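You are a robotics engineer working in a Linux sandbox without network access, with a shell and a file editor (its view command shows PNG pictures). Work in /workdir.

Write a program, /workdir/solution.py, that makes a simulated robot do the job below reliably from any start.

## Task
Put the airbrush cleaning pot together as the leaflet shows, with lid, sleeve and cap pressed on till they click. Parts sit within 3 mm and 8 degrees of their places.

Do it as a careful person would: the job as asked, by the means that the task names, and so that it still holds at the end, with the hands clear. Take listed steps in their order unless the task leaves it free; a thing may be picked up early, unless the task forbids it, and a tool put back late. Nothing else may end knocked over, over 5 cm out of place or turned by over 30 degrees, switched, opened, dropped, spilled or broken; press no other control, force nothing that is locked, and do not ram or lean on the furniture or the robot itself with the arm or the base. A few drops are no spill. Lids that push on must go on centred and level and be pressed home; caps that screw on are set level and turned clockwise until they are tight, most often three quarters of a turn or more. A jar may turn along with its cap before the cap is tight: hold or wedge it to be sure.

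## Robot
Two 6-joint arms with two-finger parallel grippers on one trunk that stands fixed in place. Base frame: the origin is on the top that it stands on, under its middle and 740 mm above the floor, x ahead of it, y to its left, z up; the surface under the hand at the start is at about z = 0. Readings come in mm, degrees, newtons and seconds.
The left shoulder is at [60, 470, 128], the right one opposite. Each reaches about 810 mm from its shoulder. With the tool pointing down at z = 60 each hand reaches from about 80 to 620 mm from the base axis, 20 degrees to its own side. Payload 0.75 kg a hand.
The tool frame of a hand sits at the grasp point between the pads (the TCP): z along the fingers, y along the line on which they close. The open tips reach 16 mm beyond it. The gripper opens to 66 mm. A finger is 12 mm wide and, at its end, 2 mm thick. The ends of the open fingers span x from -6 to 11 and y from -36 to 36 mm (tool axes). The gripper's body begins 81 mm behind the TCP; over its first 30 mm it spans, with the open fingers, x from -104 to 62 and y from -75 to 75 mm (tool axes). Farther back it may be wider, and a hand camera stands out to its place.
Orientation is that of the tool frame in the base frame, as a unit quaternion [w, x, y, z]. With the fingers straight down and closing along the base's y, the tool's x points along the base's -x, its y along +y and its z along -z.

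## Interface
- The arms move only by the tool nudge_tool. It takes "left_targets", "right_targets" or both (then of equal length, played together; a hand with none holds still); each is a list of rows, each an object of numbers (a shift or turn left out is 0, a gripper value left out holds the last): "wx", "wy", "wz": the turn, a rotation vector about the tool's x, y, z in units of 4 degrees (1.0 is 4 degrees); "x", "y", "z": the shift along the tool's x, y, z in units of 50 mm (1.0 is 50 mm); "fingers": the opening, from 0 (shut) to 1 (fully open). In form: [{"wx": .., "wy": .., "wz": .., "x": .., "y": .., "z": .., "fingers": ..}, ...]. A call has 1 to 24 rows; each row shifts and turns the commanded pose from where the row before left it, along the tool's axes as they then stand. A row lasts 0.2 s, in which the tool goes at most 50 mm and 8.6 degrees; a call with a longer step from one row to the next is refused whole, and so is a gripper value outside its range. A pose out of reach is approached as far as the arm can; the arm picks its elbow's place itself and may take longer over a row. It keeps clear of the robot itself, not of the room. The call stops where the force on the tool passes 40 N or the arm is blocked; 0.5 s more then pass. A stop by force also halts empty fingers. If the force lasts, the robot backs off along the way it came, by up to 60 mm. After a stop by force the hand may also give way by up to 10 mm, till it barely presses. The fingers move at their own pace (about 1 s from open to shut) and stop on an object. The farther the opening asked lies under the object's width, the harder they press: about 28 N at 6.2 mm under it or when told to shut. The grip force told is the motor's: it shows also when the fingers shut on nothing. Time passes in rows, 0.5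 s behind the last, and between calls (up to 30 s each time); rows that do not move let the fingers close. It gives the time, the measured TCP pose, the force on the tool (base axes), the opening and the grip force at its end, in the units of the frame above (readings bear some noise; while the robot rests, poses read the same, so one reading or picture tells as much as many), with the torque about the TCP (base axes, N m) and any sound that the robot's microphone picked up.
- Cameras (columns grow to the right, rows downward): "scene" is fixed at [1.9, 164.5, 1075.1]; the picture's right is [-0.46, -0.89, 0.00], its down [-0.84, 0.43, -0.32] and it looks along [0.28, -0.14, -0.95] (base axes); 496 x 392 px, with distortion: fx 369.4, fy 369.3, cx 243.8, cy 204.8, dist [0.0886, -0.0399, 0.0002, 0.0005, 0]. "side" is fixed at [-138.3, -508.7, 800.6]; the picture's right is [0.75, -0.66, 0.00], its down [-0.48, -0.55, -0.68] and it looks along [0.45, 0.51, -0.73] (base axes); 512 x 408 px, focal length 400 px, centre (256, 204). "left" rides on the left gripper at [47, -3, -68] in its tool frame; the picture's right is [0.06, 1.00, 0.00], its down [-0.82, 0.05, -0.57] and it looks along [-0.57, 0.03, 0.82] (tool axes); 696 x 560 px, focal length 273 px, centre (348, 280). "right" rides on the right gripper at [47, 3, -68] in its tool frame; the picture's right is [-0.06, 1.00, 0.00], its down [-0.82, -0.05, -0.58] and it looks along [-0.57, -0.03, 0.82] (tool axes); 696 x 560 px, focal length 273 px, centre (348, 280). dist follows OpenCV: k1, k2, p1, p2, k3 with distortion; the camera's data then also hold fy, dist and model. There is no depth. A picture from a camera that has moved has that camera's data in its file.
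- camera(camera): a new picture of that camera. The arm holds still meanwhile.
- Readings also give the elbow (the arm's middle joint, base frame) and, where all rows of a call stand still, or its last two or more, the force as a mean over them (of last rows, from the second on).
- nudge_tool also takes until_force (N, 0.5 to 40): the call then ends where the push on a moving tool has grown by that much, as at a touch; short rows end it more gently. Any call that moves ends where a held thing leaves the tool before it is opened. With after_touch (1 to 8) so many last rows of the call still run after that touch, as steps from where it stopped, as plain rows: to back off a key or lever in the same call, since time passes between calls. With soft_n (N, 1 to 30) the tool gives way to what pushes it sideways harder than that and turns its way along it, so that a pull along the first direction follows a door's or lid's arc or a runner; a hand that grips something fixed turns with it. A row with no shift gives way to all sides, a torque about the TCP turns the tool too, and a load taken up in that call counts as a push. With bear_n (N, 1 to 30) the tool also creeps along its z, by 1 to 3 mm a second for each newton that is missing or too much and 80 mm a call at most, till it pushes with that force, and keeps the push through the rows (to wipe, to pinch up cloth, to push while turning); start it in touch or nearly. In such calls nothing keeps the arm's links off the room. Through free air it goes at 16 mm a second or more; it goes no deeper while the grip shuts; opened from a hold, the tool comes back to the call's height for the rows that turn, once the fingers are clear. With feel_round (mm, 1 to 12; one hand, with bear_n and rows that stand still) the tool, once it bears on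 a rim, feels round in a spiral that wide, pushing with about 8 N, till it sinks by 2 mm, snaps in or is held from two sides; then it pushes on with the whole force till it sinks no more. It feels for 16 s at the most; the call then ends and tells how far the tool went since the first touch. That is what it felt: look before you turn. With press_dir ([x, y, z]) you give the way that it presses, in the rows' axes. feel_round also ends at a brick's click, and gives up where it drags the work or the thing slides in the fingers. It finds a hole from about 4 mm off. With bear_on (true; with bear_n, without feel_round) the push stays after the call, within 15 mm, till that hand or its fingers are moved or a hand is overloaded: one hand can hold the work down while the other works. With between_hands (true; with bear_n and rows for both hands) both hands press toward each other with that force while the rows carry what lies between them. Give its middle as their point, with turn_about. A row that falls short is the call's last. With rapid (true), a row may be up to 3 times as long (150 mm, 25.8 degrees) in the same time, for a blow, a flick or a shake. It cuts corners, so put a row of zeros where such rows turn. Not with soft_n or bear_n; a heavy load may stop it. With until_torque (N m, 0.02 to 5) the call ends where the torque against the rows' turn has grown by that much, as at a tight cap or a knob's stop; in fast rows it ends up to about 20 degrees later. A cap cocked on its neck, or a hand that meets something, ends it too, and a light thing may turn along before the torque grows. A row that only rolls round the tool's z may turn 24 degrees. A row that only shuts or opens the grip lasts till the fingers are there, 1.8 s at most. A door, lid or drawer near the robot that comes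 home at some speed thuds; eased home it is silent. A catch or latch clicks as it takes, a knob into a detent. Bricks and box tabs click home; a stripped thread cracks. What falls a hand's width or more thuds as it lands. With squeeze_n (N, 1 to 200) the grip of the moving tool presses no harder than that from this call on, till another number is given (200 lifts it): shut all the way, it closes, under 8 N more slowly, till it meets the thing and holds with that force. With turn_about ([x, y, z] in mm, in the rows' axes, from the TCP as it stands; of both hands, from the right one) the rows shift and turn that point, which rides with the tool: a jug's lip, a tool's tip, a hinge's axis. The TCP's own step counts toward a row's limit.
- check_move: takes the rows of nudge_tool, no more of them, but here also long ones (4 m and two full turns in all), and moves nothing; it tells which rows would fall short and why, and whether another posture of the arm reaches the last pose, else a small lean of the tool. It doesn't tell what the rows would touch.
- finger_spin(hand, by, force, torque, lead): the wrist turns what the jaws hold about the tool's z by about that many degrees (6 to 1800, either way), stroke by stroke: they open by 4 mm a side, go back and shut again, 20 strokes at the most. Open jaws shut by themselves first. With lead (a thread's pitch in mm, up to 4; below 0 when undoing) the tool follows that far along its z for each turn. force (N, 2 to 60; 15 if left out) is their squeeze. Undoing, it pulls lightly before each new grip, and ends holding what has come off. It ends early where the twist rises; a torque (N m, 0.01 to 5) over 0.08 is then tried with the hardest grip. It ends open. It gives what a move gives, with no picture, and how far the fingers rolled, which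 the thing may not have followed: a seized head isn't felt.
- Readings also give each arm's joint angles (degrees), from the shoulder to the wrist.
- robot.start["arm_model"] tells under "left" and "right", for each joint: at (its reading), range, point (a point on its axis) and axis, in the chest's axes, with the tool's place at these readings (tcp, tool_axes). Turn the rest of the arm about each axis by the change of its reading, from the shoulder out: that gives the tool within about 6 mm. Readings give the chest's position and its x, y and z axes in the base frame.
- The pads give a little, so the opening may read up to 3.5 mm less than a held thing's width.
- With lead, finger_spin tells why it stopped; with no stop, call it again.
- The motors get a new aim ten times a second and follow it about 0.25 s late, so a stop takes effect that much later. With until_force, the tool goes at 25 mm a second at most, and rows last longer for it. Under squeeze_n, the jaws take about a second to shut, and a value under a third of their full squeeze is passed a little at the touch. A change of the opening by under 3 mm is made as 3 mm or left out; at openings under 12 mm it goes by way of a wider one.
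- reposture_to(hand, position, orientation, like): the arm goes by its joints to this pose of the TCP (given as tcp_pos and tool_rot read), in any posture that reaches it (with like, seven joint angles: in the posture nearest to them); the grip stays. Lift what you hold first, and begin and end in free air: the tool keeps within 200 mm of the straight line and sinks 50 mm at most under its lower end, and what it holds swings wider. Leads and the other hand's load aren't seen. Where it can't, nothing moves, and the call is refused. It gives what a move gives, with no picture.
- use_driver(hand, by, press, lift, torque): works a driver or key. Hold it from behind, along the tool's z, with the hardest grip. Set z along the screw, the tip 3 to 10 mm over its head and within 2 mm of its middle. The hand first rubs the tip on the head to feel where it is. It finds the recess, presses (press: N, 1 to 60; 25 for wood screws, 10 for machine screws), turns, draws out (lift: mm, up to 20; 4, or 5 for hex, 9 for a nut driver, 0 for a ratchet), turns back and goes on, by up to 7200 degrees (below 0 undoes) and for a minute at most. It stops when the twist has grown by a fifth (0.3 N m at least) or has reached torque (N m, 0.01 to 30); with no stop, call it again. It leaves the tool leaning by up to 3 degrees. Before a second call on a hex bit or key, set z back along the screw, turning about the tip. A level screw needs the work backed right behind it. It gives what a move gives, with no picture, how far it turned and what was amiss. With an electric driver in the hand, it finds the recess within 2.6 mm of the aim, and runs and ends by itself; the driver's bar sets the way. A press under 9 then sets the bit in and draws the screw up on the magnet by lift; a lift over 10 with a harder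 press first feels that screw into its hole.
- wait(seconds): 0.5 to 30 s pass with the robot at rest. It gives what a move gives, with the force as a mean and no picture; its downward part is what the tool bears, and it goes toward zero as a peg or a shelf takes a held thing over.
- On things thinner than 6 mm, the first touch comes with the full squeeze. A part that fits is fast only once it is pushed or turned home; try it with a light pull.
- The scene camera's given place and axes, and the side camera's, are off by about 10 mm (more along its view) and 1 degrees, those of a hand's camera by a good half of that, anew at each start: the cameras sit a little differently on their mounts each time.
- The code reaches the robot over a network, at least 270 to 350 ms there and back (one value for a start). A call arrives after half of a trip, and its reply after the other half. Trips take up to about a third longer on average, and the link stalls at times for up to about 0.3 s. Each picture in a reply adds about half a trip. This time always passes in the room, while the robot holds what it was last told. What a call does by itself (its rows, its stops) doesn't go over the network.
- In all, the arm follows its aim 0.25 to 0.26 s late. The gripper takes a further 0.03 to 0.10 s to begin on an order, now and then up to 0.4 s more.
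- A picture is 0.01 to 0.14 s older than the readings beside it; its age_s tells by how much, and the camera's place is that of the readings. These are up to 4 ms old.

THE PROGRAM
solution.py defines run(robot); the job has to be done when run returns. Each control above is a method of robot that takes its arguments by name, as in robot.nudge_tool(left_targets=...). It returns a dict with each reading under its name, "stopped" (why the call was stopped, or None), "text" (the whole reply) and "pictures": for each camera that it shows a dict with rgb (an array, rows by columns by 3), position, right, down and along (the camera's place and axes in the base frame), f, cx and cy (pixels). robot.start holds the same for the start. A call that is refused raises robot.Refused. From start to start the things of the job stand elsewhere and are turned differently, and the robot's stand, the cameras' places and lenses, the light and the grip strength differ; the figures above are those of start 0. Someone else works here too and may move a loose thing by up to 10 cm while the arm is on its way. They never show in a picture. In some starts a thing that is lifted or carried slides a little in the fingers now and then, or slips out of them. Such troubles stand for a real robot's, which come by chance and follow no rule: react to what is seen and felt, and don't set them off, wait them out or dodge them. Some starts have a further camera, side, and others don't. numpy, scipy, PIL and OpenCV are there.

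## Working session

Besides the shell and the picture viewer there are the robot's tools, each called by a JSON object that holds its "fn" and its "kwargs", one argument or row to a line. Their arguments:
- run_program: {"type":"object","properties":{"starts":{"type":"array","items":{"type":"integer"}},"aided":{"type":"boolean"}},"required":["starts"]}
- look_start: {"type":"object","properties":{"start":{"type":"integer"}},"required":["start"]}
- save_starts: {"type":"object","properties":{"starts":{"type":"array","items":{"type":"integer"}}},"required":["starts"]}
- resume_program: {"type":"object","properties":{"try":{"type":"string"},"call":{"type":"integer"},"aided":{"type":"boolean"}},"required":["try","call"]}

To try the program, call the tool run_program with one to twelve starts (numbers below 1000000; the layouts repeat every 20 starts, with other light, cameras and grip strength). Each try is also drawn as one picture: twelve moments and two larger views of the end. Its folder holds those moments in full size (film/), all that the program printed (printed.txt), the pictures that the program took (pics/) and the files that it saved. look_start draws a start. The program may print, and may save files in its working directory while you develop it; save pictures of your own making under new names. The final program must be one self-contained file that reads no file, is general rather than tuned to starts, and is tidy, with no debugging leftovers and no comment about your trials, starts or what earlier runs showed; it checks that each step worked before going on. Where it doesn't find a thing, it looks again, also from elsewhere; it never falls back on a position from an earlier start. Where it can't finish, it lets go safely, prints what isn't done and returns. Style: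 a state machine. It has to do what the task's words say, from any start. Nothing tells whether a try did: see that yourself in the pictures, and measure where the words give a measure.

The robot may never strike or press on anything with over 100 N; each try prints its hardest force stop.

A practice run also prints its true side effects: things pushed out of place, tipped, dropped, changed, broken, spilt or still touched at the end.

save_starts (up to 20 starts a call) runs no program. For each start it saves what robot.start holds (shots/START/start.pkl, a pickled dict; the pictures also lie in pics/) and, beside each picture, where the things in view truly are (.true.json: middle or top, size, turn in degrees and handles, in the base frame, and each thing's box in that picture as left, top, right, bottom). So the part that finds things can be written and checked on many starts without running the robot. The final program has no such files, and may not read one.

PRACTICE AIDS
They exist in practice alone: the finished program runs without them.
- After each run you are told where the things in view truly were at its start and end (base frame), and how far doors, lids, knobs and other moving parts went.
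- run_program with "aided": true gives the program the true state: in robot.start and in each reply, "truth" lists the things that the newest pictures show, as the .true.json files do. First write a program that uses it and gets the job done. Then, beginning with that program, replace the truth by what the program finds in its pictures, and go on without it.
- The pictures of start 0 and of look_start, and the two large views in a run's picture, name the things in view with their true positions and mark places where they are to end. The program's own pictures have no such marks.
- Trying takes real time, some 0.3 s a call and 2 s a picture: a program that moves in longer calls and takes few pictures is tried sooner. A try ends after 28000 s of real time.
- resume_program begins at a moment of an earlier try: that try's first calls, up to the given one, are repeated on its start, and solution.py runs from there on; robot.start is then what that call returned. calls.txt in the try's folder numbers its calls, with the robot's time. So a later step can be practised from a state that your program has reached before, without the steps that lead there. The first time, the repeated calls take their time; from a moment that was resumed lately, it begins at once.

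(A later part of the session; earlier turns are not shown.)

{"fn": "run_program", "kwargs": {
  "starts": [9000,9101,9202,9303,9404,9505,9606,9707,9808,9909]
}}

```text
start 9000: the program ran to its end; ended at 685 s after 458 calls; force stops 0; side effects: none; picture: runs/051_start9000/film.png
truly, at the start (base frame, mm): glass jar middle [288.0, -20.0, 57.0], turned 87.0 degrees; forked rest middle [217.0, 244.0, 18.0], turned -170.0 degrees; felt filter middle [325.0, -105.0, 22.0], turned -39.0 degrees; pot lid middle [184.0, 134.0, 26.0], turned -130.0 degrees; rubber inlet sleeve middle [185.0, -306.0, 21.0], turned 143.0 degrees; filter cap middle [193.0, 10.0, 24.0], turned 47.0 degrees; display stand box middle [322.0, 674.0, 8.0], turned -92.0 degrees
truly, at the end (base frame, mm): glass jar middle [288.0, -12.0, 57.0], turned 92.0 degrees; forked rest middle [289.0, 20.0, 142.0], turned -91.0 degrees; felt filter middle [288.0, -11.0, 116.0], turned -31.0 degrees; pot lid middle [288.0, -12.0, 106.0], turned -91.0 degrees; rubber inlet sleeve middle [287.0, -43.0, 111.0], turned -142.0 degrees; filter cap middle [288.0, -12.0, 118.0], turned 92.0 degrees
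the lid is in its place
the sleeve is in its place
the rest is in its place
the felt is in its place
the cap is in its place
the pot is put together

start 9101: the program ran to its end; ended at 721 s after 477 calls; force stops 0; side effects: none; picture: runs/051_start9101/film.png
truly, at the start (base frame, mm): glass jar middle [296.0, 39.0, 57.0], turned 96.0 degrees; forked rest middle [314.0, 278.0, 18.0], turned -163.0 degrees; felt filter middle [295.0, -64.0, 22.0], turned -163.0 degrees; pot lid middle [330.0, 167.0, 26.0], turned -90.0 degrees; rubber inlet sleeve middle [284.0, -222.0, 21.0], turned -74.0 degrees; filter cap middle [426.0, 76.0, 24.0], turned -41.0 degrees; work board middle [361.0, 18.0, 12.0], turned -90.0 degrees; cleaning pot leaflet middle [631.0, -25.0, 133.0], turned -92.0 degrees
truly, at the end (base frame, mm): glass jar middle [296.0, 38.0, 57.0], turned 95.0 degrees; forked rest middle [297.0, 69.0, 142.0], turned -92.0 degrees; felt filter middle [296.0, 38.0, 116.0], turned -158.0 degrees; pot lid middle [296.0, 38.0, 106.0], turned -91.0 degrees; rubber inlet sleeve middle [296.0, 6.0, 111.0], turned -153.0 degrees; filter cap middle [296.0, 38.0, 118.0], turned -105.0 degrees; display stand box middle [422.0, 674.0, 8.0], turned -92.0 degrees
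the lid is in its place
the sleeve is in its place
the rest is in its place
the felt is in its place
the cap is in its place
the pot is put together

start 9202: the program ran to its end; ended at 806 s after 531 calls; force stops 0; side effects: none; picture: runs/051_start9202/film.png
truly, at the start (base frame, mm): glass jar middle [334.0, 11.0, 57.0], turned -103.0 degrees; forked rest middle [207.0, 259.0, 18.0], turned -165.0 degrees; felt filter middle [348.0, -105.0, 22.0], turned -105.0 degrees; pot lid middle [210.0, 160.0, 26.0], turned -79.0 degrees; rubber inlet sleeve middle [170.0, -99.0, 21.0], turned -180.0 degrees; filter cap middle [307.0, 110.0, 24.0], turned 36.0 degrees; cleaning pot leaflet middle [521.0, 3.0, 133.0], turned -92.0 degrees; work board middle [254.0, -2.0, 12.0], turned -90.0 degrees
truly, at the end (base frame, mm): glass jar middle [333.0, 11.0, 57.0], turned -106.0 degrees; forked rest middle [334.0, 44.0, 142.0], turned -93.0 degrees; felt filter middle [333.0, 11.0, 116.0], turned -111.0 degrees; pot lid middle [333.0, 11.0, 106.0], turned -93.0 degrees; rubber inlet sleeve middle [331.0, -20.0, 111.0], turned 178.0 degrees; filter cap middle [333.0, 11.0, 118.0], turned 72.0 degrees
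the lid is in its place
the sleeve is in its place
the rest is in its place
the felt is in its place
the cap is in its place
the pot is put together

start 9303: the program ran to its end; ended at 759 s after 482 calls; force stops 0; side effects: none; picture: runs/051_start9303/film.png
truly, at the start (base frame, mm): glass jar middle [348.0, 13.0, 57.0], turned 26.0 degrees; forked rest middle [203.0, 286.0, 18.0], turned -164.0 degrees; felt filter middle [235.0, 170.0, 22.0], turned 29.0 degrees; pot lid middle [208.0, 78.0, 26.0], turned 76.0 degrees; rubber inlet sleeve middle [220.0, -265.0, 21.0], turned -89.0 degrees; filter cap middle [325.0, -162.0, 24.0], turned -45.0 degrees; work board middle [255.0, 27.0, 12.0], turned -88.0 degrees; cleaning pot leaflet middle [528.0, -12.0, 133.0], turned -90.0 degrees
truly, at the end (base frame, mm): glass jar middle [350.0, 11.0, 57.0], turned 23.0 degrees; forked rest middle [350.0, 43.0, 142.0], turned -91.0 degrees; felt filter middle [349.0, 11.0, 116.0], turned -4.0 degrees; pot lid middle [350.0, 11.0, 106.0], turned -91.0 degrees; rubber inlet sleeve middle [349.0, -20.0, 111.0], turned 176.0 degrees; filter cap middle [350.0, 11.0, 118.0], turned -72.0 degrees; display stand box middle [322.0, 674.0, 8.0], turned -92.0 degrees
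the lid is in its place
the sleeve is in its place
the rest is in its place
insert: the felt sits so in the hand that the fingers would meet the pot
the felt is in its place
the cap is in its place
the pot is put together

start 9404: the program ran to its end; ended at 746 s after 459 calls; force stops 0; side effects: none; picture: runs/051_start9404/film.png
truly, at the start (base frame, mm): glass jar middle [250.0, -8.0, 57.0], turned -129.0 degrees; forked rest middle [200.0, 289.0, 18.0], turned -164.0 degrees; felt filter middle [303.0, -166.0, 22.0], turned 126.0 degrees; pot lid middle [214.0, 155.0, 26.0], turned 15.0 degrees; rubber inlet sleeve middle [175.0, -136.0, 21.0], turned 155.0 degrees; filter cap middle [348.0, -108.0, 24.0], turned 179.0 degrees; work board middle [251.0, 29.0, 12.0], turned -89.0 degrees; cleaning pot leaflet middle [529.0, -22.0, 133.0], turned -90.0 degrees
truly, at the end (base frame, mm): glass jar middle [250.0, -9.0, 57.0], turned -131.0 degrees; forked rest middle [251.0, 23.0, 142.0], turned -92.0 degrees; felt filter middle [251.0, -9.0, 116.0], turned 153.0 degrees; pot lid middle [250.0, -9.0, 106.0], turned -92.0 degrees; rubber inlet sleeve middle [249.0, -41.0, 111.0], turned -139.0 degrees; filter cap middle [250.0, -9.0, 118.0], turned -150.0 degrees; display stand box middle [322.0, 674.0, 8.0], turned -92.0 degrees
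the lid is in its place
the sleeve is in its place
the rest is in its place
the felt is in its place
the cap is in its place
the pot is put together

start 9505: the program ran to its end; ended at 709 s after 470 calls; force stops 0; side effects: none; picture: runs/051_start9505/film.png
truly, at the start (base frame, mm): glass jar middle [356.0, -186.0, 57.0], turned 126.0 degrees; forked rest middle [208.0, 249.0, 18.0], turned -167.0 degrees; felt filter middle [334.0, -91.0, 22.0], turned -41.0 degrees; pot lid middle [189.0, 107.0, 26.0], turned -86.0 degrees; rubber inlet sleeve middle [183.0, -142.0, 26.0], turned -90.0 degrees; filter cap middle [320.0, 22.0, 24.0], turned -59.0 degrees; display stand box middle [322.0, 674.0, 8.0], turned -92.0 degrees
truly, at the end (base frame, mm): glass jar middle [358.0, -188.0, 57.0], turned 128.0 degrees; forked rest middle [356.0, -155.0, 142.0], turned -89.0 degrees; felt filter middle [358.0, -187.0, 116.0], turned 164.0 degrees; pot lid middle [358.0, -188.0, 106.0], turned -88.0 degrees; rubber inlet sleeve middle [359.0, -219.0, 111.0], turned -97.0 degrees; filter cap middle [358.0, -188.0, 118.0], turned -37.0 degrees; display stand box middle [322.0, 674.0, 8.0], turned -92.0 degrees
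the lid is in its place
the sleeve is in its place
the rest is in its place
the felt is in its place
the cap is in its place
the pot is put together

start 9606: the program ran to its end; ended at 631 s after 408 calls; force stops 0; side effects: none; picture: runs/051_start9606/film.png
truly, at the start (base frame, mm): glass jar middle [298.0, -22.0, 57.0], turned -155.0 degrees; forked rest middle [271.0, 270.0, 18.0], turned -161.0 degrees; felt filter middle [451.0, -158.0, 22.0], turned -161.0 degrees; pot lid middle [323.0, 140.0, 26.0], turned 31.0 degrees; rubber inlet sleeve middle [286.0, -305.0, 21.0], turned -164.0 degrees; filter cap middle [292.0, -146.0, 24.0], turned 55.0 degrees; display stand box middle [422.0, 674.0, 8.0], turned -92.0 degrees
truly, at the end (base frame, mm): glass jar middle [301.0, -22.0, 57.0], turned -153.0 degrees; forked rest middle [298.0, 10.0, 142.0], turned -86.0 degrees; felt filter middle [301.0, -22.0, 116.0], turned -134.0 degrees; pot lid middle [301.0, -22.0, 106.0], turned -85.0 degrees; rubber inlet sleeve middle [304.0, -53.0, 111.0], turned -146.0 degrees; filter cap middle [301.0, -22.0, 118.0], turned 60.0 degrees
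the lid is in its place
the sleeve is in its place
the rest is in its place
the felt is in its place
the cap is in its place
the pot is put together

start 9707: the program ran to its end; ended at 684 s after 432 calls; force stops 0; side effects: none; picture: runs/051_start9707/film.png
truly, at the start (base frame, mm): glass jar middle [191.0, -48.0, 57.0], turned 97.0 degrees; forked rest middle [177.0, 288.0, 18.0], turned -162.0 degrees; felt filter middle [344.0, -75.0, 22.0], turned 126.0 degrees; pot lid middle [291.0, 184.0, 26.0], turned -39.0 degrees; rubber inlet sleeve middle [183.0, -206.0, 21.0], turned -111.0 degrees; filter cap middle [326.0, 14.0, 24.0], turned 18.0 degrees; display stand box middle [322.0, 674.0, 8.0], turned -92.0 degrees
truly, at the end (base frame, mm): glass jar middle [189.0, -45.0, 57.0], turned 96.0 degrees; forked rest middle [188.0, -13.0, 142.0], turned -88.0 degrees; felt filter middle [189.0, -44.0, 116.0], turned 156.0 degrees; pot lid middle [189.0, -45.0, 106.0], turned -87.0 degrees; rubber inlet sleeve middle [191.0, -76.0, 111.0], turned -152.0 degrees; filter cap middle [189.0, -45.0, 118.0], turned 40.0 degrees; display stand box middle [322.0, 674.0, 8.0], turned -92.0 degrees
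the lid is in its place
the sleeve is in its place
the rest is in its place
the felt is in its place
the cap is in its place
the pot is put together

start 9808: the program ran to its end; ended at 653 s after 418 calls; force stops 0; side effects: none; picture: runs/051_start9808/film.png
truly, at the start (base frame, mm): glass jar middle [326.0, 1.0, 57.0], turned -137.0 degrees; forked rest middle [310.0, 300.0, 18.0], turned -167.0 degrees; felt filter middle [359.0, -158.0, 22.0], turned -179.0 degrees; pot lid middle [409.0, 170.0, 26.0], turned -112.0 degrees; rubber inlet sleeve middle [305.0, -250.0, 21.0], turned 21.0 degrees; filter cap middle [305.0, -163.0, 24.0], turned -58.0 degrees; work board middle [344.0, 38.0, 12.0], turned -92.0 degrees; cleaning pot leaflet middle [615.0, -62.0, 133.0], turned -90.0 degrees
truly, at the end (base frame, mm): glass jar middle [326.0, -1.0, 57.0], turned -137.0 degrees; forked rest middle [327.0, 31.0, 142.0], turned -93.0 degrees; felt filter middle [327.0, -1.0, 116.0], turned -151.0 degrees; pot lid middle [326.0, -1.0, 106.0], turned -93.0 degrees; rubber inlet sleeve middle [324.0, -32.0, 111.0], turned -152.0 degrees; filter cap middle [326.0, -1.0, 118.0], turned -33.0 degrees
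the lid is in its place
the sleeve is in its place
the rest is in its place
the felt is in its place
the cap is in its place
the pot is put together

start 9909: the program ran to its end; ended at 800 s after 523 calls; force stops 0; side effects: none; picture: runs/051_start9909/film.png
truly, at the start (base frame, mm): glass jar middle [294.0, -72.0, 57.0], turned 5.0 degrees; forked rest middle [211.0, 247.0, 18.0], turned -167.0 degrees; felt filter middle [208.0, 43.0, 22.0], turned -48.0 degrees; pot lid middle [273.0, 142.0, 26.0], turned 129.0 degrees; rubber inlet sleeve middle [327.0, -237.0, 21.0], turned -29.0 degrees; filter cap middle [198.0, -182.0, 24.0], turned 40.0 degrees; display stand box middle [322.0, 674.0, 8.0], turned -92.0 degrees; work board middle [251.0, -14.0, 12.0], turned -91.0 degrees; cleaning pot leaflet middle [523.0, 56.0, 133.0], turned -92.0 degrees
truly, at the end (base frame, mm): glass jar middle [294.0, -70.0, 57.0], turned 7.0 degrees; forked rest middle [294.0, -38.0, 142.0], turned -92.0 degrees; felt filter middle [294.0, -69.0, 116.0], turned -36.0 degrees; pot lid middle [294.0, -70.0, 106.0], turned -90.0 degrees; rubber inlet sleeve middle [295.0, -101.0, 111.0], turned -178.0 degrees; filter cap middle [294.0, -70.0, 118.0], turned 61.0 degrees; display stand box middle [322.0, 674.0, 8.0], turned -92.0 degrees
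insert: the lid does not go into its place
the lid is in its place
the sleeve is in its place
the rest is in its place
the felt is in its place
the cap is in its place
the pot is put together
```

{"fn": "run_program", "kwargs": {
  "starts": [10010,10111,10212,10313,10414,10515,10616,10717,10818,10919]
}}

```text
start 10010: the program ran to its end; ended at 748 s after 472 calls; force stops 0; side effects: none; picture: runs/052_start10010/film.png
truly, at the start (base frame, mm): glass jar middle [361.0, -18.0, 57.0], turned 101.0 degrees; forked rest middle [302.0, 271.0, 18.0], turned -164.0 degrees; felt filter middle [402.0, 72.0, 22.0], turned -23.0 degrees; pot lid middle [318.0, 160.0, 26.0], turned -89.0 degrees; rubber inlet sleeve middle [282.0, -120.0, 26.0], turned -89.0 degrees; filter cap middle [371.0, -126.0, 24.0], turned 159.0 degrees; work board middle [351.0, 11.0, 12.0], turned -89.0 degrees; cleaning pot leaflet middle [633.0, -12.0, 133.0], turned -90.0 degrees
truly, at the end (base frame, mm): glass jar middle [358.0, -18.0, 57.0], turned 102.0 degrees; forked rest middle [356.0, 14.0, 142.0], turned -88.0 degrees; felt filter middle [359.0, -17.0, 116.0], turned -15.0 degrees; pot lid middle [358.0, -18.0, 106.0], turned -87.0 degrees; rubber inlet sleeve middle [360.0, -49.0, 111.0], turned -86.0 degrees; filter cap middle [358.0, -18.0, 118.0], turned 173.0 degrees
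the lid is in its place
the sleeve is in its place
the rest is in its place
the felt is in its place
the cap is in its place
the pot is put together

start 10111: the program ran to its end; ended at 696 s after 452 calls; force stops 0; side effects: none; picture: runs/052_start10111/film.png
truly, at the start (base frame, mm): glass jar middle [211.0, 4.0, 57.0], turned -23.0 degrees; forked rest middle [220.0, 294.0, 18.0], turned -164.0 degrees; felt filter middle [369.0, -69.0, 22.0], turned -13.0 degrees; pot lid middle [255.0, 181.0, 26.0], turned -105.0 degrees; rubber inlet sleeve middle [265.0, -234.0, 21.0], turned -168.0 degrees; filter cap middle [205.0, -147.0, 24.0], turned 38.0 degrees; work board middle [264.0, 34.0, 12.0], turned -90.0 degrees; cleaning pot leaflet middle [528.0, -12.0, 133.0], turned -90.0 degrees
truly, at the end (base frame, mm): glass jar middle [212.0, 0.0, 57.0], turned -21.0 degrees; forked rest middle [212.0, 32.0, 142.0], turned -89.0 degrees; felt filter middle [212.0, 0.0, 116.0], turned 18.0 degrees; pot lid middle [212.0, 0.0, 106.0], turned -89.0 degrees; rubber inlet sleeve middle [213.0, -32.0, 111.0], turned -145.0 degrees; filter cap middle [212.0, 0.0, 118.0], turned 68.0 degrees; display stand box middle [322.0, 674.0, 8.0], turned -92.0 degrees
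the lid is in its place
the sleeve is in its place
the rest is in its place
the felt is in its place
the cap is in its place
the pot is put together

start 10212: the program ran to its end; ended at 723 s after 463 calls; force stops 0; side effects: none; picture: runs/052_start10212/film.png
truly, at the start (base frame, mm): glass jar middle [278.0, -67.0, 57.0], turned 165.0 degrees; forked rest middle [211.0, 256.0, 18.0], turned -164.0 degrees; felt filter middle [281.0, -223.0, 22.0], turned 34.0 degrees; pot lid middle [288.0, 115.0, 26.0], turned 90.0 degrees; rubber inlet sleeve middle [178.0, 125.0, 21.0], turned 99.0 degrees; filter cap middle [369.0, -92.0, 24.0], turned -72.0 degrees; cleaning pot leaflet middle [532.0, -36.0, 133.0], turned -90.0 degrees; work board middle [261.0, -4.0, 12.0], turned -89.0 degrees
truly, at the end (base frame, mm): glass jar middle [280.0, -64.0, 57.0], turned 163.0 degrees; forked rest middle [281.0, -32.0, 142.0], turned -89.0 degrees; felt filter middle [281.0, -64.0, 116.0], turned 65.0 degrees; pot lid middle [280.0, -64.0, 106.0], turned -90.0 degrees; rubber inlet sleeve middle [280.0, -96.0, 111.0], turned 0.0 degrees; filter cap middle [280.0, -64.0, 118.0], turned -167.0 degrees; display stand box middle [322.0, 674.0, 8.0], turned -92.0 degrees
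the lid is in its place
the sleeve is in its place
the rest is in its place
the felt is in its place
the cap is in its place
the pot is put together

start 10313: the program ran to its end; ended at 679 s after 439 calls; force stops 0; side effects: none; picture: runs/052_start10313/film.png
truly, at the start (base frame, mm): glass jar middle [218.0, -96.0, 57.0], turned 143.0 degrees; forked rest middle [205.0, 224.0, 18.0], turned -163.0 degrees; felt filter middle [312.0, -185.0, 22.0], turned 48.0 degrees; pot lid middle [185.0, 84.0, 26.0], turned -156.0 degrees; rubber inlet sleeve middle [339.0, -268.0, 21.0], turned -142.0 degrees; filter cap middle [340.0, -66.0, 24.0], turned 81.0 degrees; display stand box middle [322.0, 674.0, 8.0], turned -92.0 degrees; work board middle [258.0, -35.0, 12.0], turned -88.0 degrees; cleaning pot leaflet middle [528.0, -12.0, 133.0], turned -90.0 degrees
truly, at the end (base frame, mm): glass jar middle [219.0, -95.0, 57.0], turned 143.0 degrees; forked rest middle [220.0, -63.0, 142.0], turned -90.0 degrees; felt filter middle [220.0, -95.0, 116.0], turned 67.0 degrees; pot lid middle [219.0, -95.0, 106.0], turned -90.0 degrees; rubber inlet sleeve middle [220.0, -126.0, 111.0], turned -153.0 degrees; filter cap middle [219.0, -95.0, 118.0], turned 120.0 degrees; display stand box middle [322.0, 674.0, 8.0], turned -92.0 degrees
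the lid is in its place
the sleeve is in its place
the rest is in its place
the felt is in its place
the cap is in its place
the pot is put together

start 10414: the program ran to its end; ended at 646 s after 423 calls; force stops 0; side effects: none; picture: runs/052_start10414/film.png
truly, at the start (base frame, mm): glass jar middle [317.0, -104.0, 57.0], turned 39.0 degrees; forked rest middle [253.0, 216.0, 18.0], turned -165.0 degrees; felt filter middle [328.0, 16.0, 22.0], turned 32.0 degrees; pot lid middle [268.0, 105.0, 26.0], turned -90.0 degrees; rubber inlet sleeve middle [221.0, -115.0, 21.0], turned -29.0 degrees; filter cap middle [391.0, -218.0, 24.0], turned -91.0 degrees; cleaning pot leaflet middle [563.0, 60.0, 133.0], turned -89.0 degrees; work board middle [298.0, -45.0, 12.0], turned -90.0 degrees
truly, at the end (base frame, mm): glass jar middle [320.0, -103.0, 57.0], turned 38.0 degrees; forked rest middle [320.0, -71.0, 142.0], turned -93.0 degrees; felt filter middle [321.0, -103.0, 116.0], turned 61.0 degrees; pot lid middle [320.0, -103.0, 106.0], turned -91.0 degrees; rubber inlet sleeve middle [319.0, -135.0, 111.0], turned -165.0 degrees; filter cap middle [320.0, -103.0, 118.0], turned -74.0 degrees; display stand box middle [372.0, 674.0, 8.0], turned -92.0 degrees; work board middle [299.0, -45.0, 12.0], turned -90.0 degrees
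the lid is in its place
the sleeve is in its place
the rest is in its place
the felt is in its place
the cap is in its place
the pot is put together

start 10515: the program ran to its end; ended at 660 s after 410 calls; force stops 0; side effects: none; picture: runs/052_start10515/film.png
truly, at the start (base frame, mm): glass jar middle [395.0, -96.0, 57.0], turned -102.0 degrees; forked rest middle [252.0, 236.0, 18.0], turned -166.0 degrees; felt filter middle [260.0, -39.0, 22.0], turned -89.0 degrees; pot lid middle [310.0, 118.0, 26.0], turned 77.0 degrees; rubber inlet sleeve middle [224.0, -29.0, 21.0], turned -69.0 degrees; filter cap middle [312.0, -224.0, 24.0], turned 164.0 degrees; work board middle [298.0, -25.0, 12.0], turned -90.0 degrees; cleaning pot leaflet middle [570.0, -104.0, 133.0], turned -92.0 degrees
truly, at the end (base frame, mm): glass jar middle [377.0, 0.0, 57.0], turned -101.0 degrees; forked rest middle [376.0, 32.0, 142.0], turned -89.0 degrees; felt filter middle [377.0, 0.0, 116.0], turned -103.0 degrees; pot lid middle [377.0, 0.0, 106.0], turned -88.0 degrees; rubber inlet sleeve middle [378.0, -31.0, 111.0], turned -164.0 degrees; filter cap middle [377.0, 0.0, 118.0], turned 145.0 degrees
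the lid is in its place
the sleeve is in its place
the rest is in its place
the felt is in its place
the cap is in its place
the pot is put together

start 10616: the program ran to its end; ended at 693 s after 456 calls; force stops 0; side effects: none; picture: runs/052_start10616/film.png
truly, at the start (base frame, mm): glass jar middle [340.0, -9.0, 57.0], turned 4.0 degrees; forked rest middle [222.0, 280.0, 18.0], turned -166.0 degrees; felt filter middle [201.0, -89.0, 22.0], turned -142.0 degrees; pot lid middle [309.0, 171.0, 26.0], turned -101.0 degrees; rubber inlet sleeve middle [211.0, -261.0, 21.0], turned 177.0 degrees; filter cap middle [304.0, -184.0, 24.0], turned -171.0 degrees; cleaning pot leaflet middle [531.0, -16.0, 133.0], turned -91.0 degrees; work board middle [265.0, 19.0, 12.0], turned -90.0 degrees
truly, at the end (base frame, mm): glass jar middle [341.0, 43.0, 57.0], turned 5.0 degrees; forked rest middle [341.0, 75.0, 142.0], turned -89.0 degrees; felt filter middle [342.0, 43.0, 116.0], turned 175.0 degrees; pot lid middle [341.0, 43.0, 106.0], turned -89.0 degrees; rubber inlet sleeve middle [342.0, 12.0, 111.0], turned -143.0 degrees; filter cap middle [341.0, 43.0, 118.0], turned 159.0 degrees; display stand box middle [322.0, 674.0, 8.0], turned -92.0 degrees
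the lid is in its place
the sleeve is in its place
the rest is in its place
the felt is in its place
the cap is in its place
the pot is put together

start 10717: the program ran to its end; ended at 742 s after 471 calls; force stops 0; side effects: none; picture: runs/052_start10717/film.png
truly, at the start (base frame, mm): glass jar middle [443.0, -53.0, 57.0], turned 20.0 degrees; forked rest middle [292.0, 282.0, 18.0], turned -166.0 degrees; felt filter middle [424.0, -164.0, 22.0], turned 28.0 degrees; pot lid middle [351.0, 178.0, 26.0], turned -26.0 degrees; rubber inlet sleeve middle [368.0, -252.0, 21.0], turned 129.0 degrees; filter cap middle [338.0, -80.0, 24.0], turned -80.0 degrees; work board middle [339.0, 22.0, 12.0], turned -90.0 degrees; cleaning pot leaflet middle [620.0, 10.0, 133.0], turned -89.0 degrees
truly, at the end (base frame, mm): glass jar middle [443.0, -59.0, 57.0], turned 16.0 degrees; forked rest middle [444.0, -27.0, 142.0], turned -93.0 degrees; felt filter middle [443.0, -59.0, 116.0], turned 40.0 degrees; pot lid middle [443.0, -59.0, 106.0], turned -93.0 degrees; rubber inlet sleeve middle [441.0, -90.0, 111.0], turned 178.0 degrees; filter cap middle [443.0, -59.0, 118.0], turned -75.0 degrees; display stand box middle [422.0, 674.0, 8.0], turned -92.0 degrees
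the lid is in its place
the sleeve is in its place
approach: the rest is not where it was seen
the rest is in its place
the felt is in its place
the cap is in its place
the pot is put together

start 10818: the program ran to its end; ended at 630 s after 408 calls; force stops 0; side effects: none; picture: runs/052_start10818/film.png
truly, at the start (base frame, mm): glass jar middle [433.0, -36.0, 57.0], turned 158.0 degrees; forked rest middle [316.0, 275.0, 18.0], turned -169.0 degrees; felt filter middle [408.0, -185.0, 22.0], turned -171.0 degrees; pot lid middle [356.0, 131.0, 26.0], turned -16.0 degrees; rubber inlet sleeve middle [272.0, -114.0, 26.0], turned -93.0 degrees; filter cap middle [322.0, -129.0, 24.0], turned 78.0 degrees; work board middle [348.0, 13.0, 12.0], turned -93.0 degrees; cleaning pot leaflet middle [627.0, -12.0, 133.0], turned -90.0 degrees
truly, at the end (base frame, mm): glass jar middle [431.0, -34.0, 57.0], turned 161.0 degrees; forked rest middle [431.0, -2.0, 142.0], turned -93.0 degrees; felt filter middle [432.0, -34.0, 116.0], turned -156.0 degrees; pot lid middle [431.0, -34.0, 106.0], turned -91.0 degrees; rubber inlet sleeve middle [431.0, -66.0, 111.0], turned -88.0 degrees; filter cap middle [431.0, -34.0, 118.0], turned 95.0 degrees; display stand box middle [422.0, 674.0, 8.0], turned -92.0 degrees
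the lid is in its place
the sleeve is in its place
the rest is in its place
the felt is in its place
the cap is in its place
the pot is put together

start 10919: the program ran to its end; ended at 725 s after 507 calls; force stops 0; side effects: none; picture: runs/052_start10919/film.png
truly, at the start (base frame, mm): glass jar middle [335.0, -190.0, 57.0], turned 130.0 degrees; forked rest middle [199.0, 252.0, 18.0], turned -166.0 degrees; felt filter middle [330.0, 9.0, 22.0], turned 152.0 degrees; pot lid middle [291.0, 130.0, 26.0], turned 41.0 degrees; rubber inlet sleeve middle [169.0, -317.0, 21.0], turned 151.0 degrees; filter cap middle [228.0, -25.0, 24.0], turned 40.0 degrees; display stand box middle [322.0, 674.0, 8.0], turned -92.0 degrees
truly, at the end (base frame, mm): glass jar middle [338.0, -190.0, 57.0], turned 134.0 degrees; forked rest middle [335.0, -158.0, 142.0], turned -85.0 degrees; felt filter middle [337.0, -190.0, 116.0], turned 162.0 degrees; pot lid middle [338.0, -190.0, 106.0], turned -86.0 degrees; rubber inlet sleeve middle [340.0, -222.0, 111.0], turned -153.0 degrees; filter cap middle [338.0, -190.0, 118.0], turned 59.0 degrees; display stand box middle [322.0, 674.0, 8.0], turned -92.0 degrees
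the lid is in its place
the sleeve is in its place
the rest is in its place
the felt is in its place
the cap is in its place
the pot is put together
```

View /workdir/runs/051_start9909/film.png

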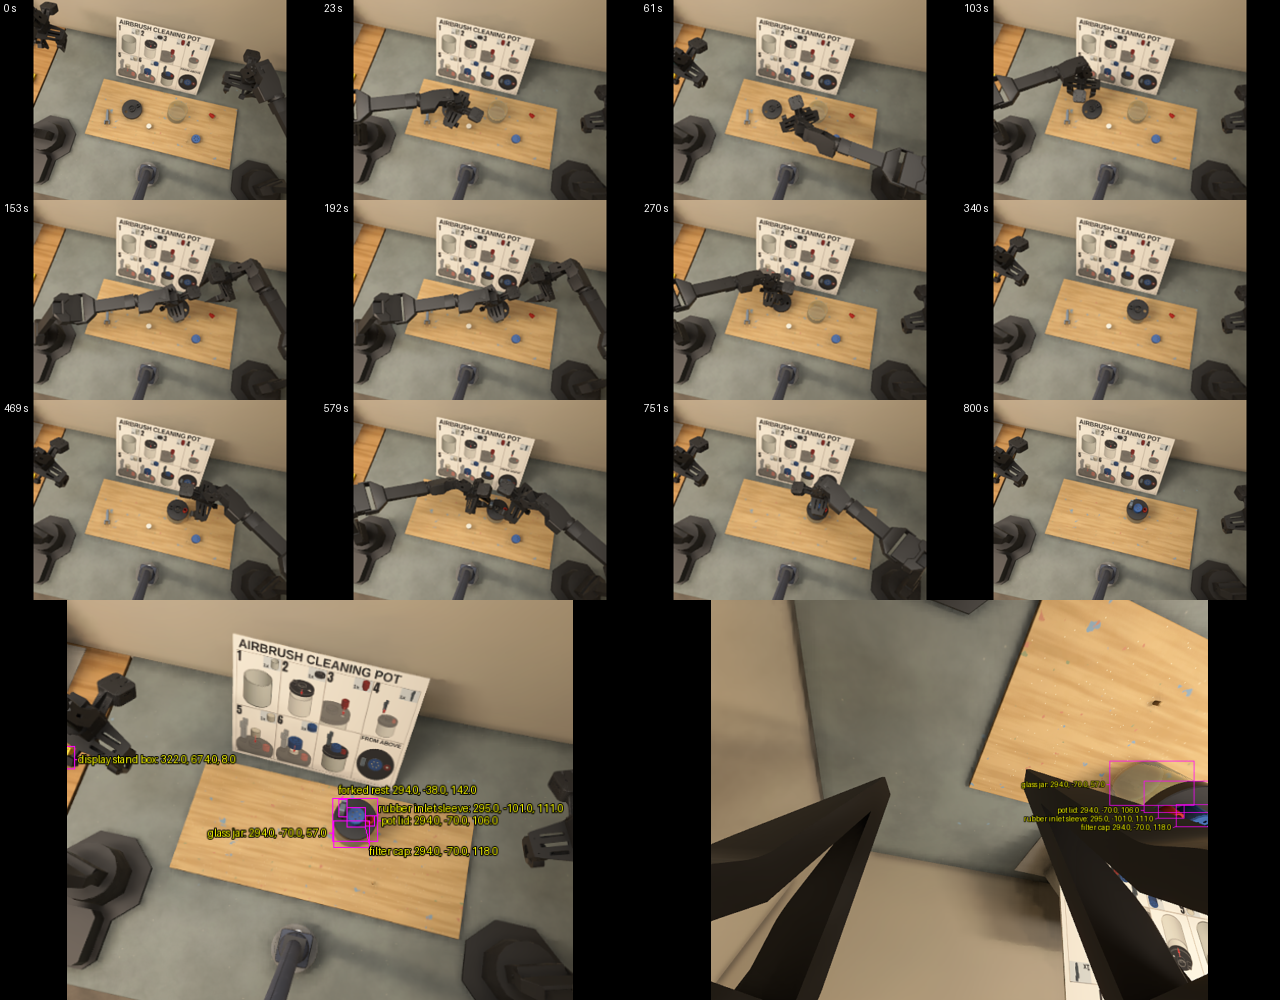

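View /workdir/runs/051_start9303/film.png

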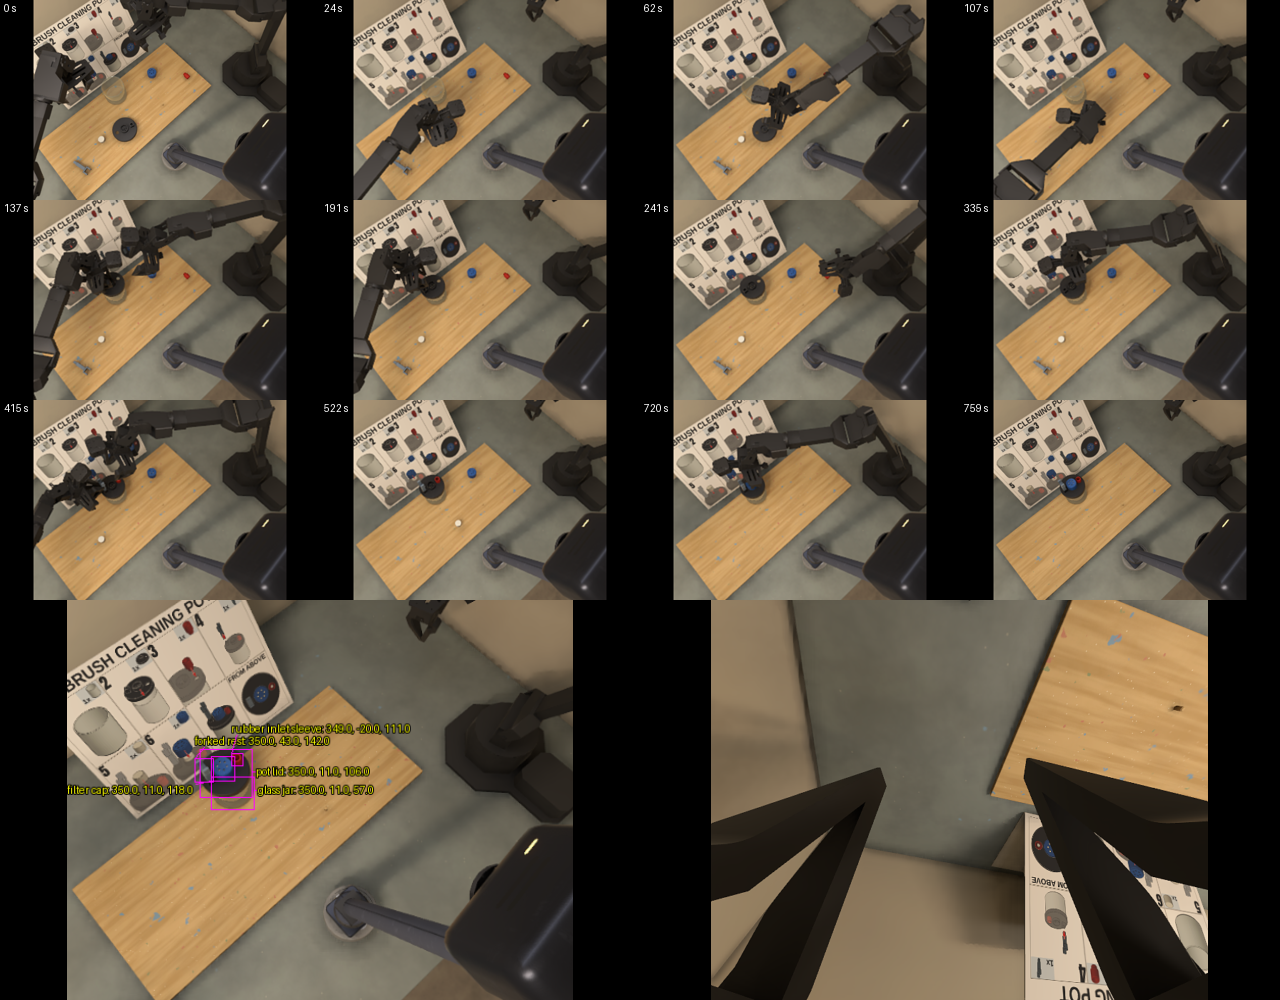

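```bash
cd /workdir; ls runs/052_start10010; head -c 900 runs/052_start10010/calls.txt; echo; for r in runs/05[12]_*; do echo $r $(grep -o -i -E "heard[^;|]*|left the tool|thud|crack" $r/calls.txt | sort | uniq -c | tr '\n' ' '); done; md5sum solution.py final_051.py
```

```text
calls.txt
film
film.png
pics
printed.txt
solution.py
1 1.1 s nudge_tool
2 4.2 s nudge_tool
3 5.4 s nudge_tool
4 8.5 s nudge_tool
5 8.8 s camera
6 11.7 s nudge_tool
7 12.1 s camera
8 15.5 s nudge_tool
9 15.8 s camera
10 19.9 s nudge_tool
11 20.2 s camera
12 24.9 s nudge_tool
13 25.2 s camera
14 27.8 s nudge_tool
15 28.2 s camera
16 31.2 s nudge_tool
17 31.5 s camera
18 34.8 s nudge_tool
19 35.1 s camera
20 37.4 s nudge_tool
21 40.7 s nudge_tool
22 44.5 s nudge_tool
23 44.9 s camera
24 48.3 s nudge_tool
25 48.6 s camera
26 52.8 s nudge_tool
27 53.1 s camera
28 57.7 s nudge_tool
29 58.1 s camera
30 60.7 s nudge_tool
31 61.0 s camera
32 64.1 s nudge_tool
33 64.4 s camera
34 67.6 s nudge_tool
35 68.0 s camera
36 70.2 s nudge_tool
37 73.4 s nudge_tool
38 97.2 s nudge_tool
39 97.5 s camera
40 102.5 s nudge_tool
41 106.0 s nudge_tool
42 107.1 s nudge_tool
43 107.4 s camera
44 109.2 s nudge_tool
45 110.7 s nudge_tool
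46 112.1 s nudge_tool
47 113.2 
runs/051_start9000
runs/051_start9101
runs/051_start9202
runs/051_start9303
runs/051_start9404
runs/051_start9505
runs/051_start9606
runs/051_start9707
runs/051_start9808
runs/051_start9909
runs/052_start10010
runs/052_start10111
runs/052_start10212
runs/052_start10313
runs/052_start10414
runs/052_start10515
runs/052_start10616
runs/052_start10717
runs/052_start10818
runs/052_start10919
fdd06ec002b204acd921b69c80f67d85  solution.py
fdd06ec002b204acd921b69c80f67d85  final_051.py
```

View /workdir/runs/052_start10717/film.png

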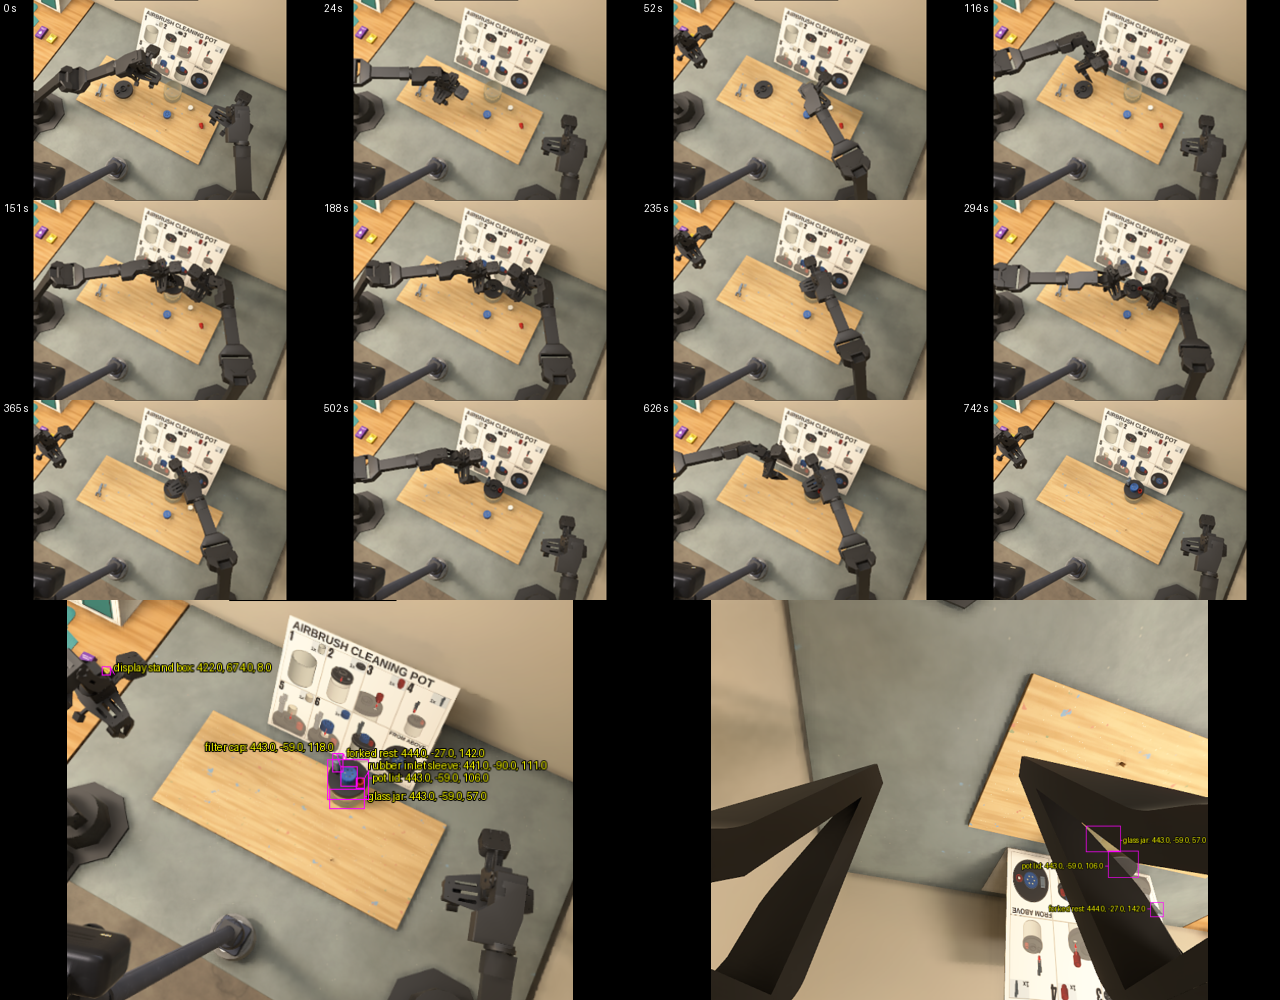

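View /workdir/runs/052_start10616/film.png

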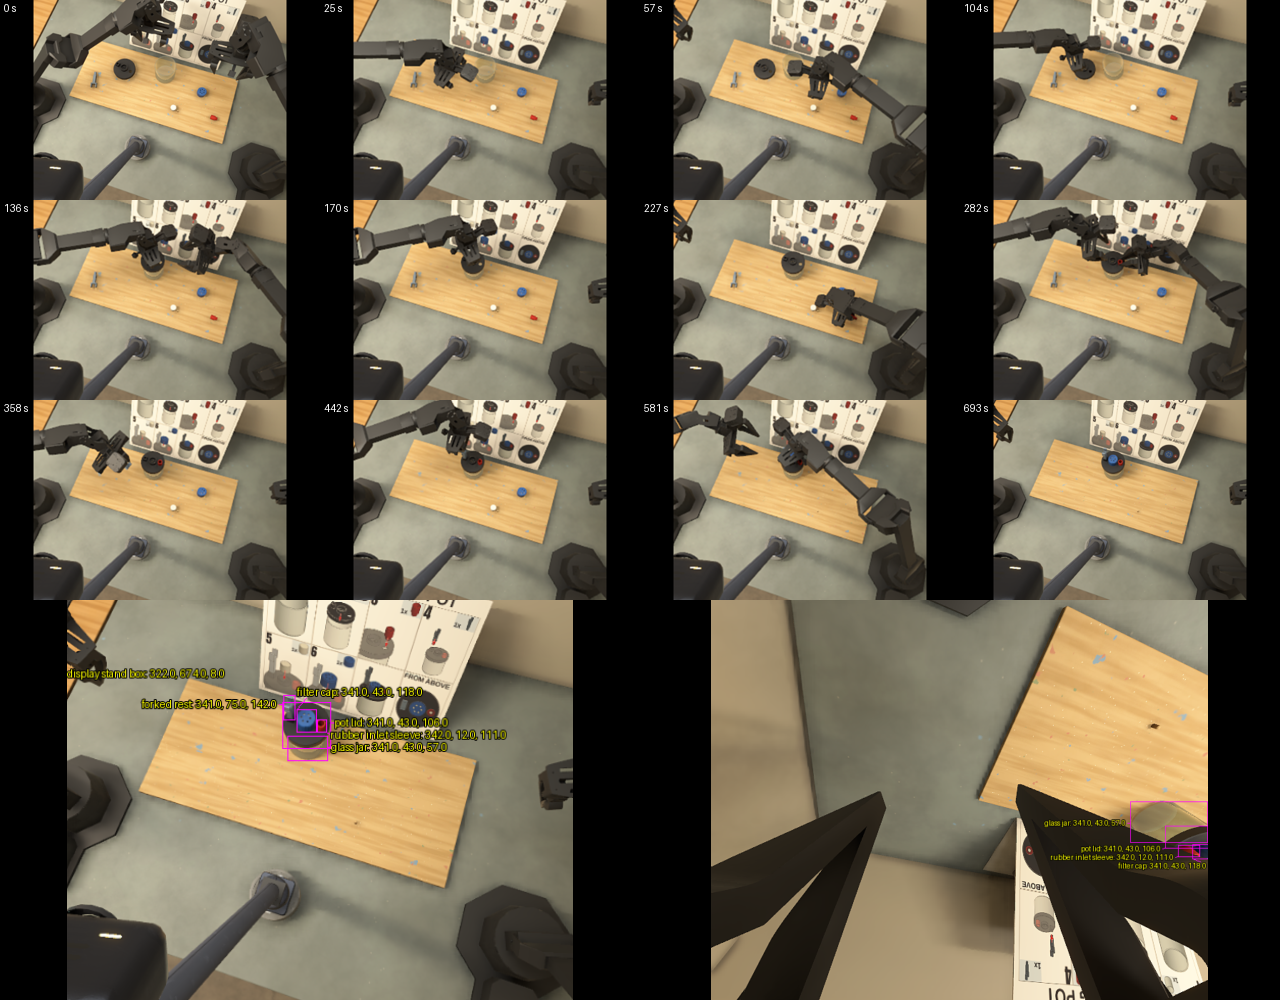

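View /workdir/runs/052_start10515/film.png

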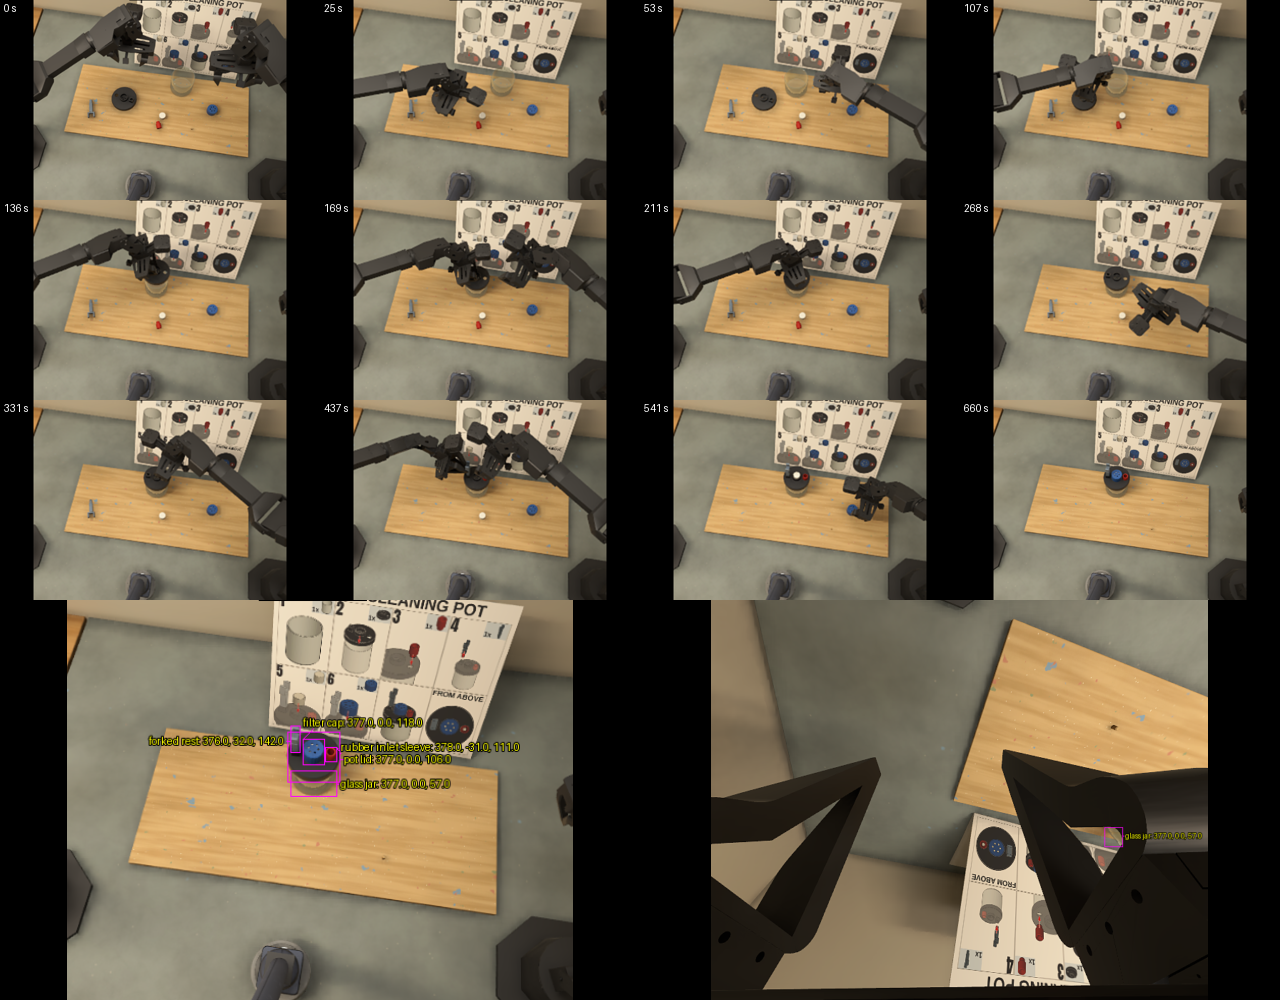

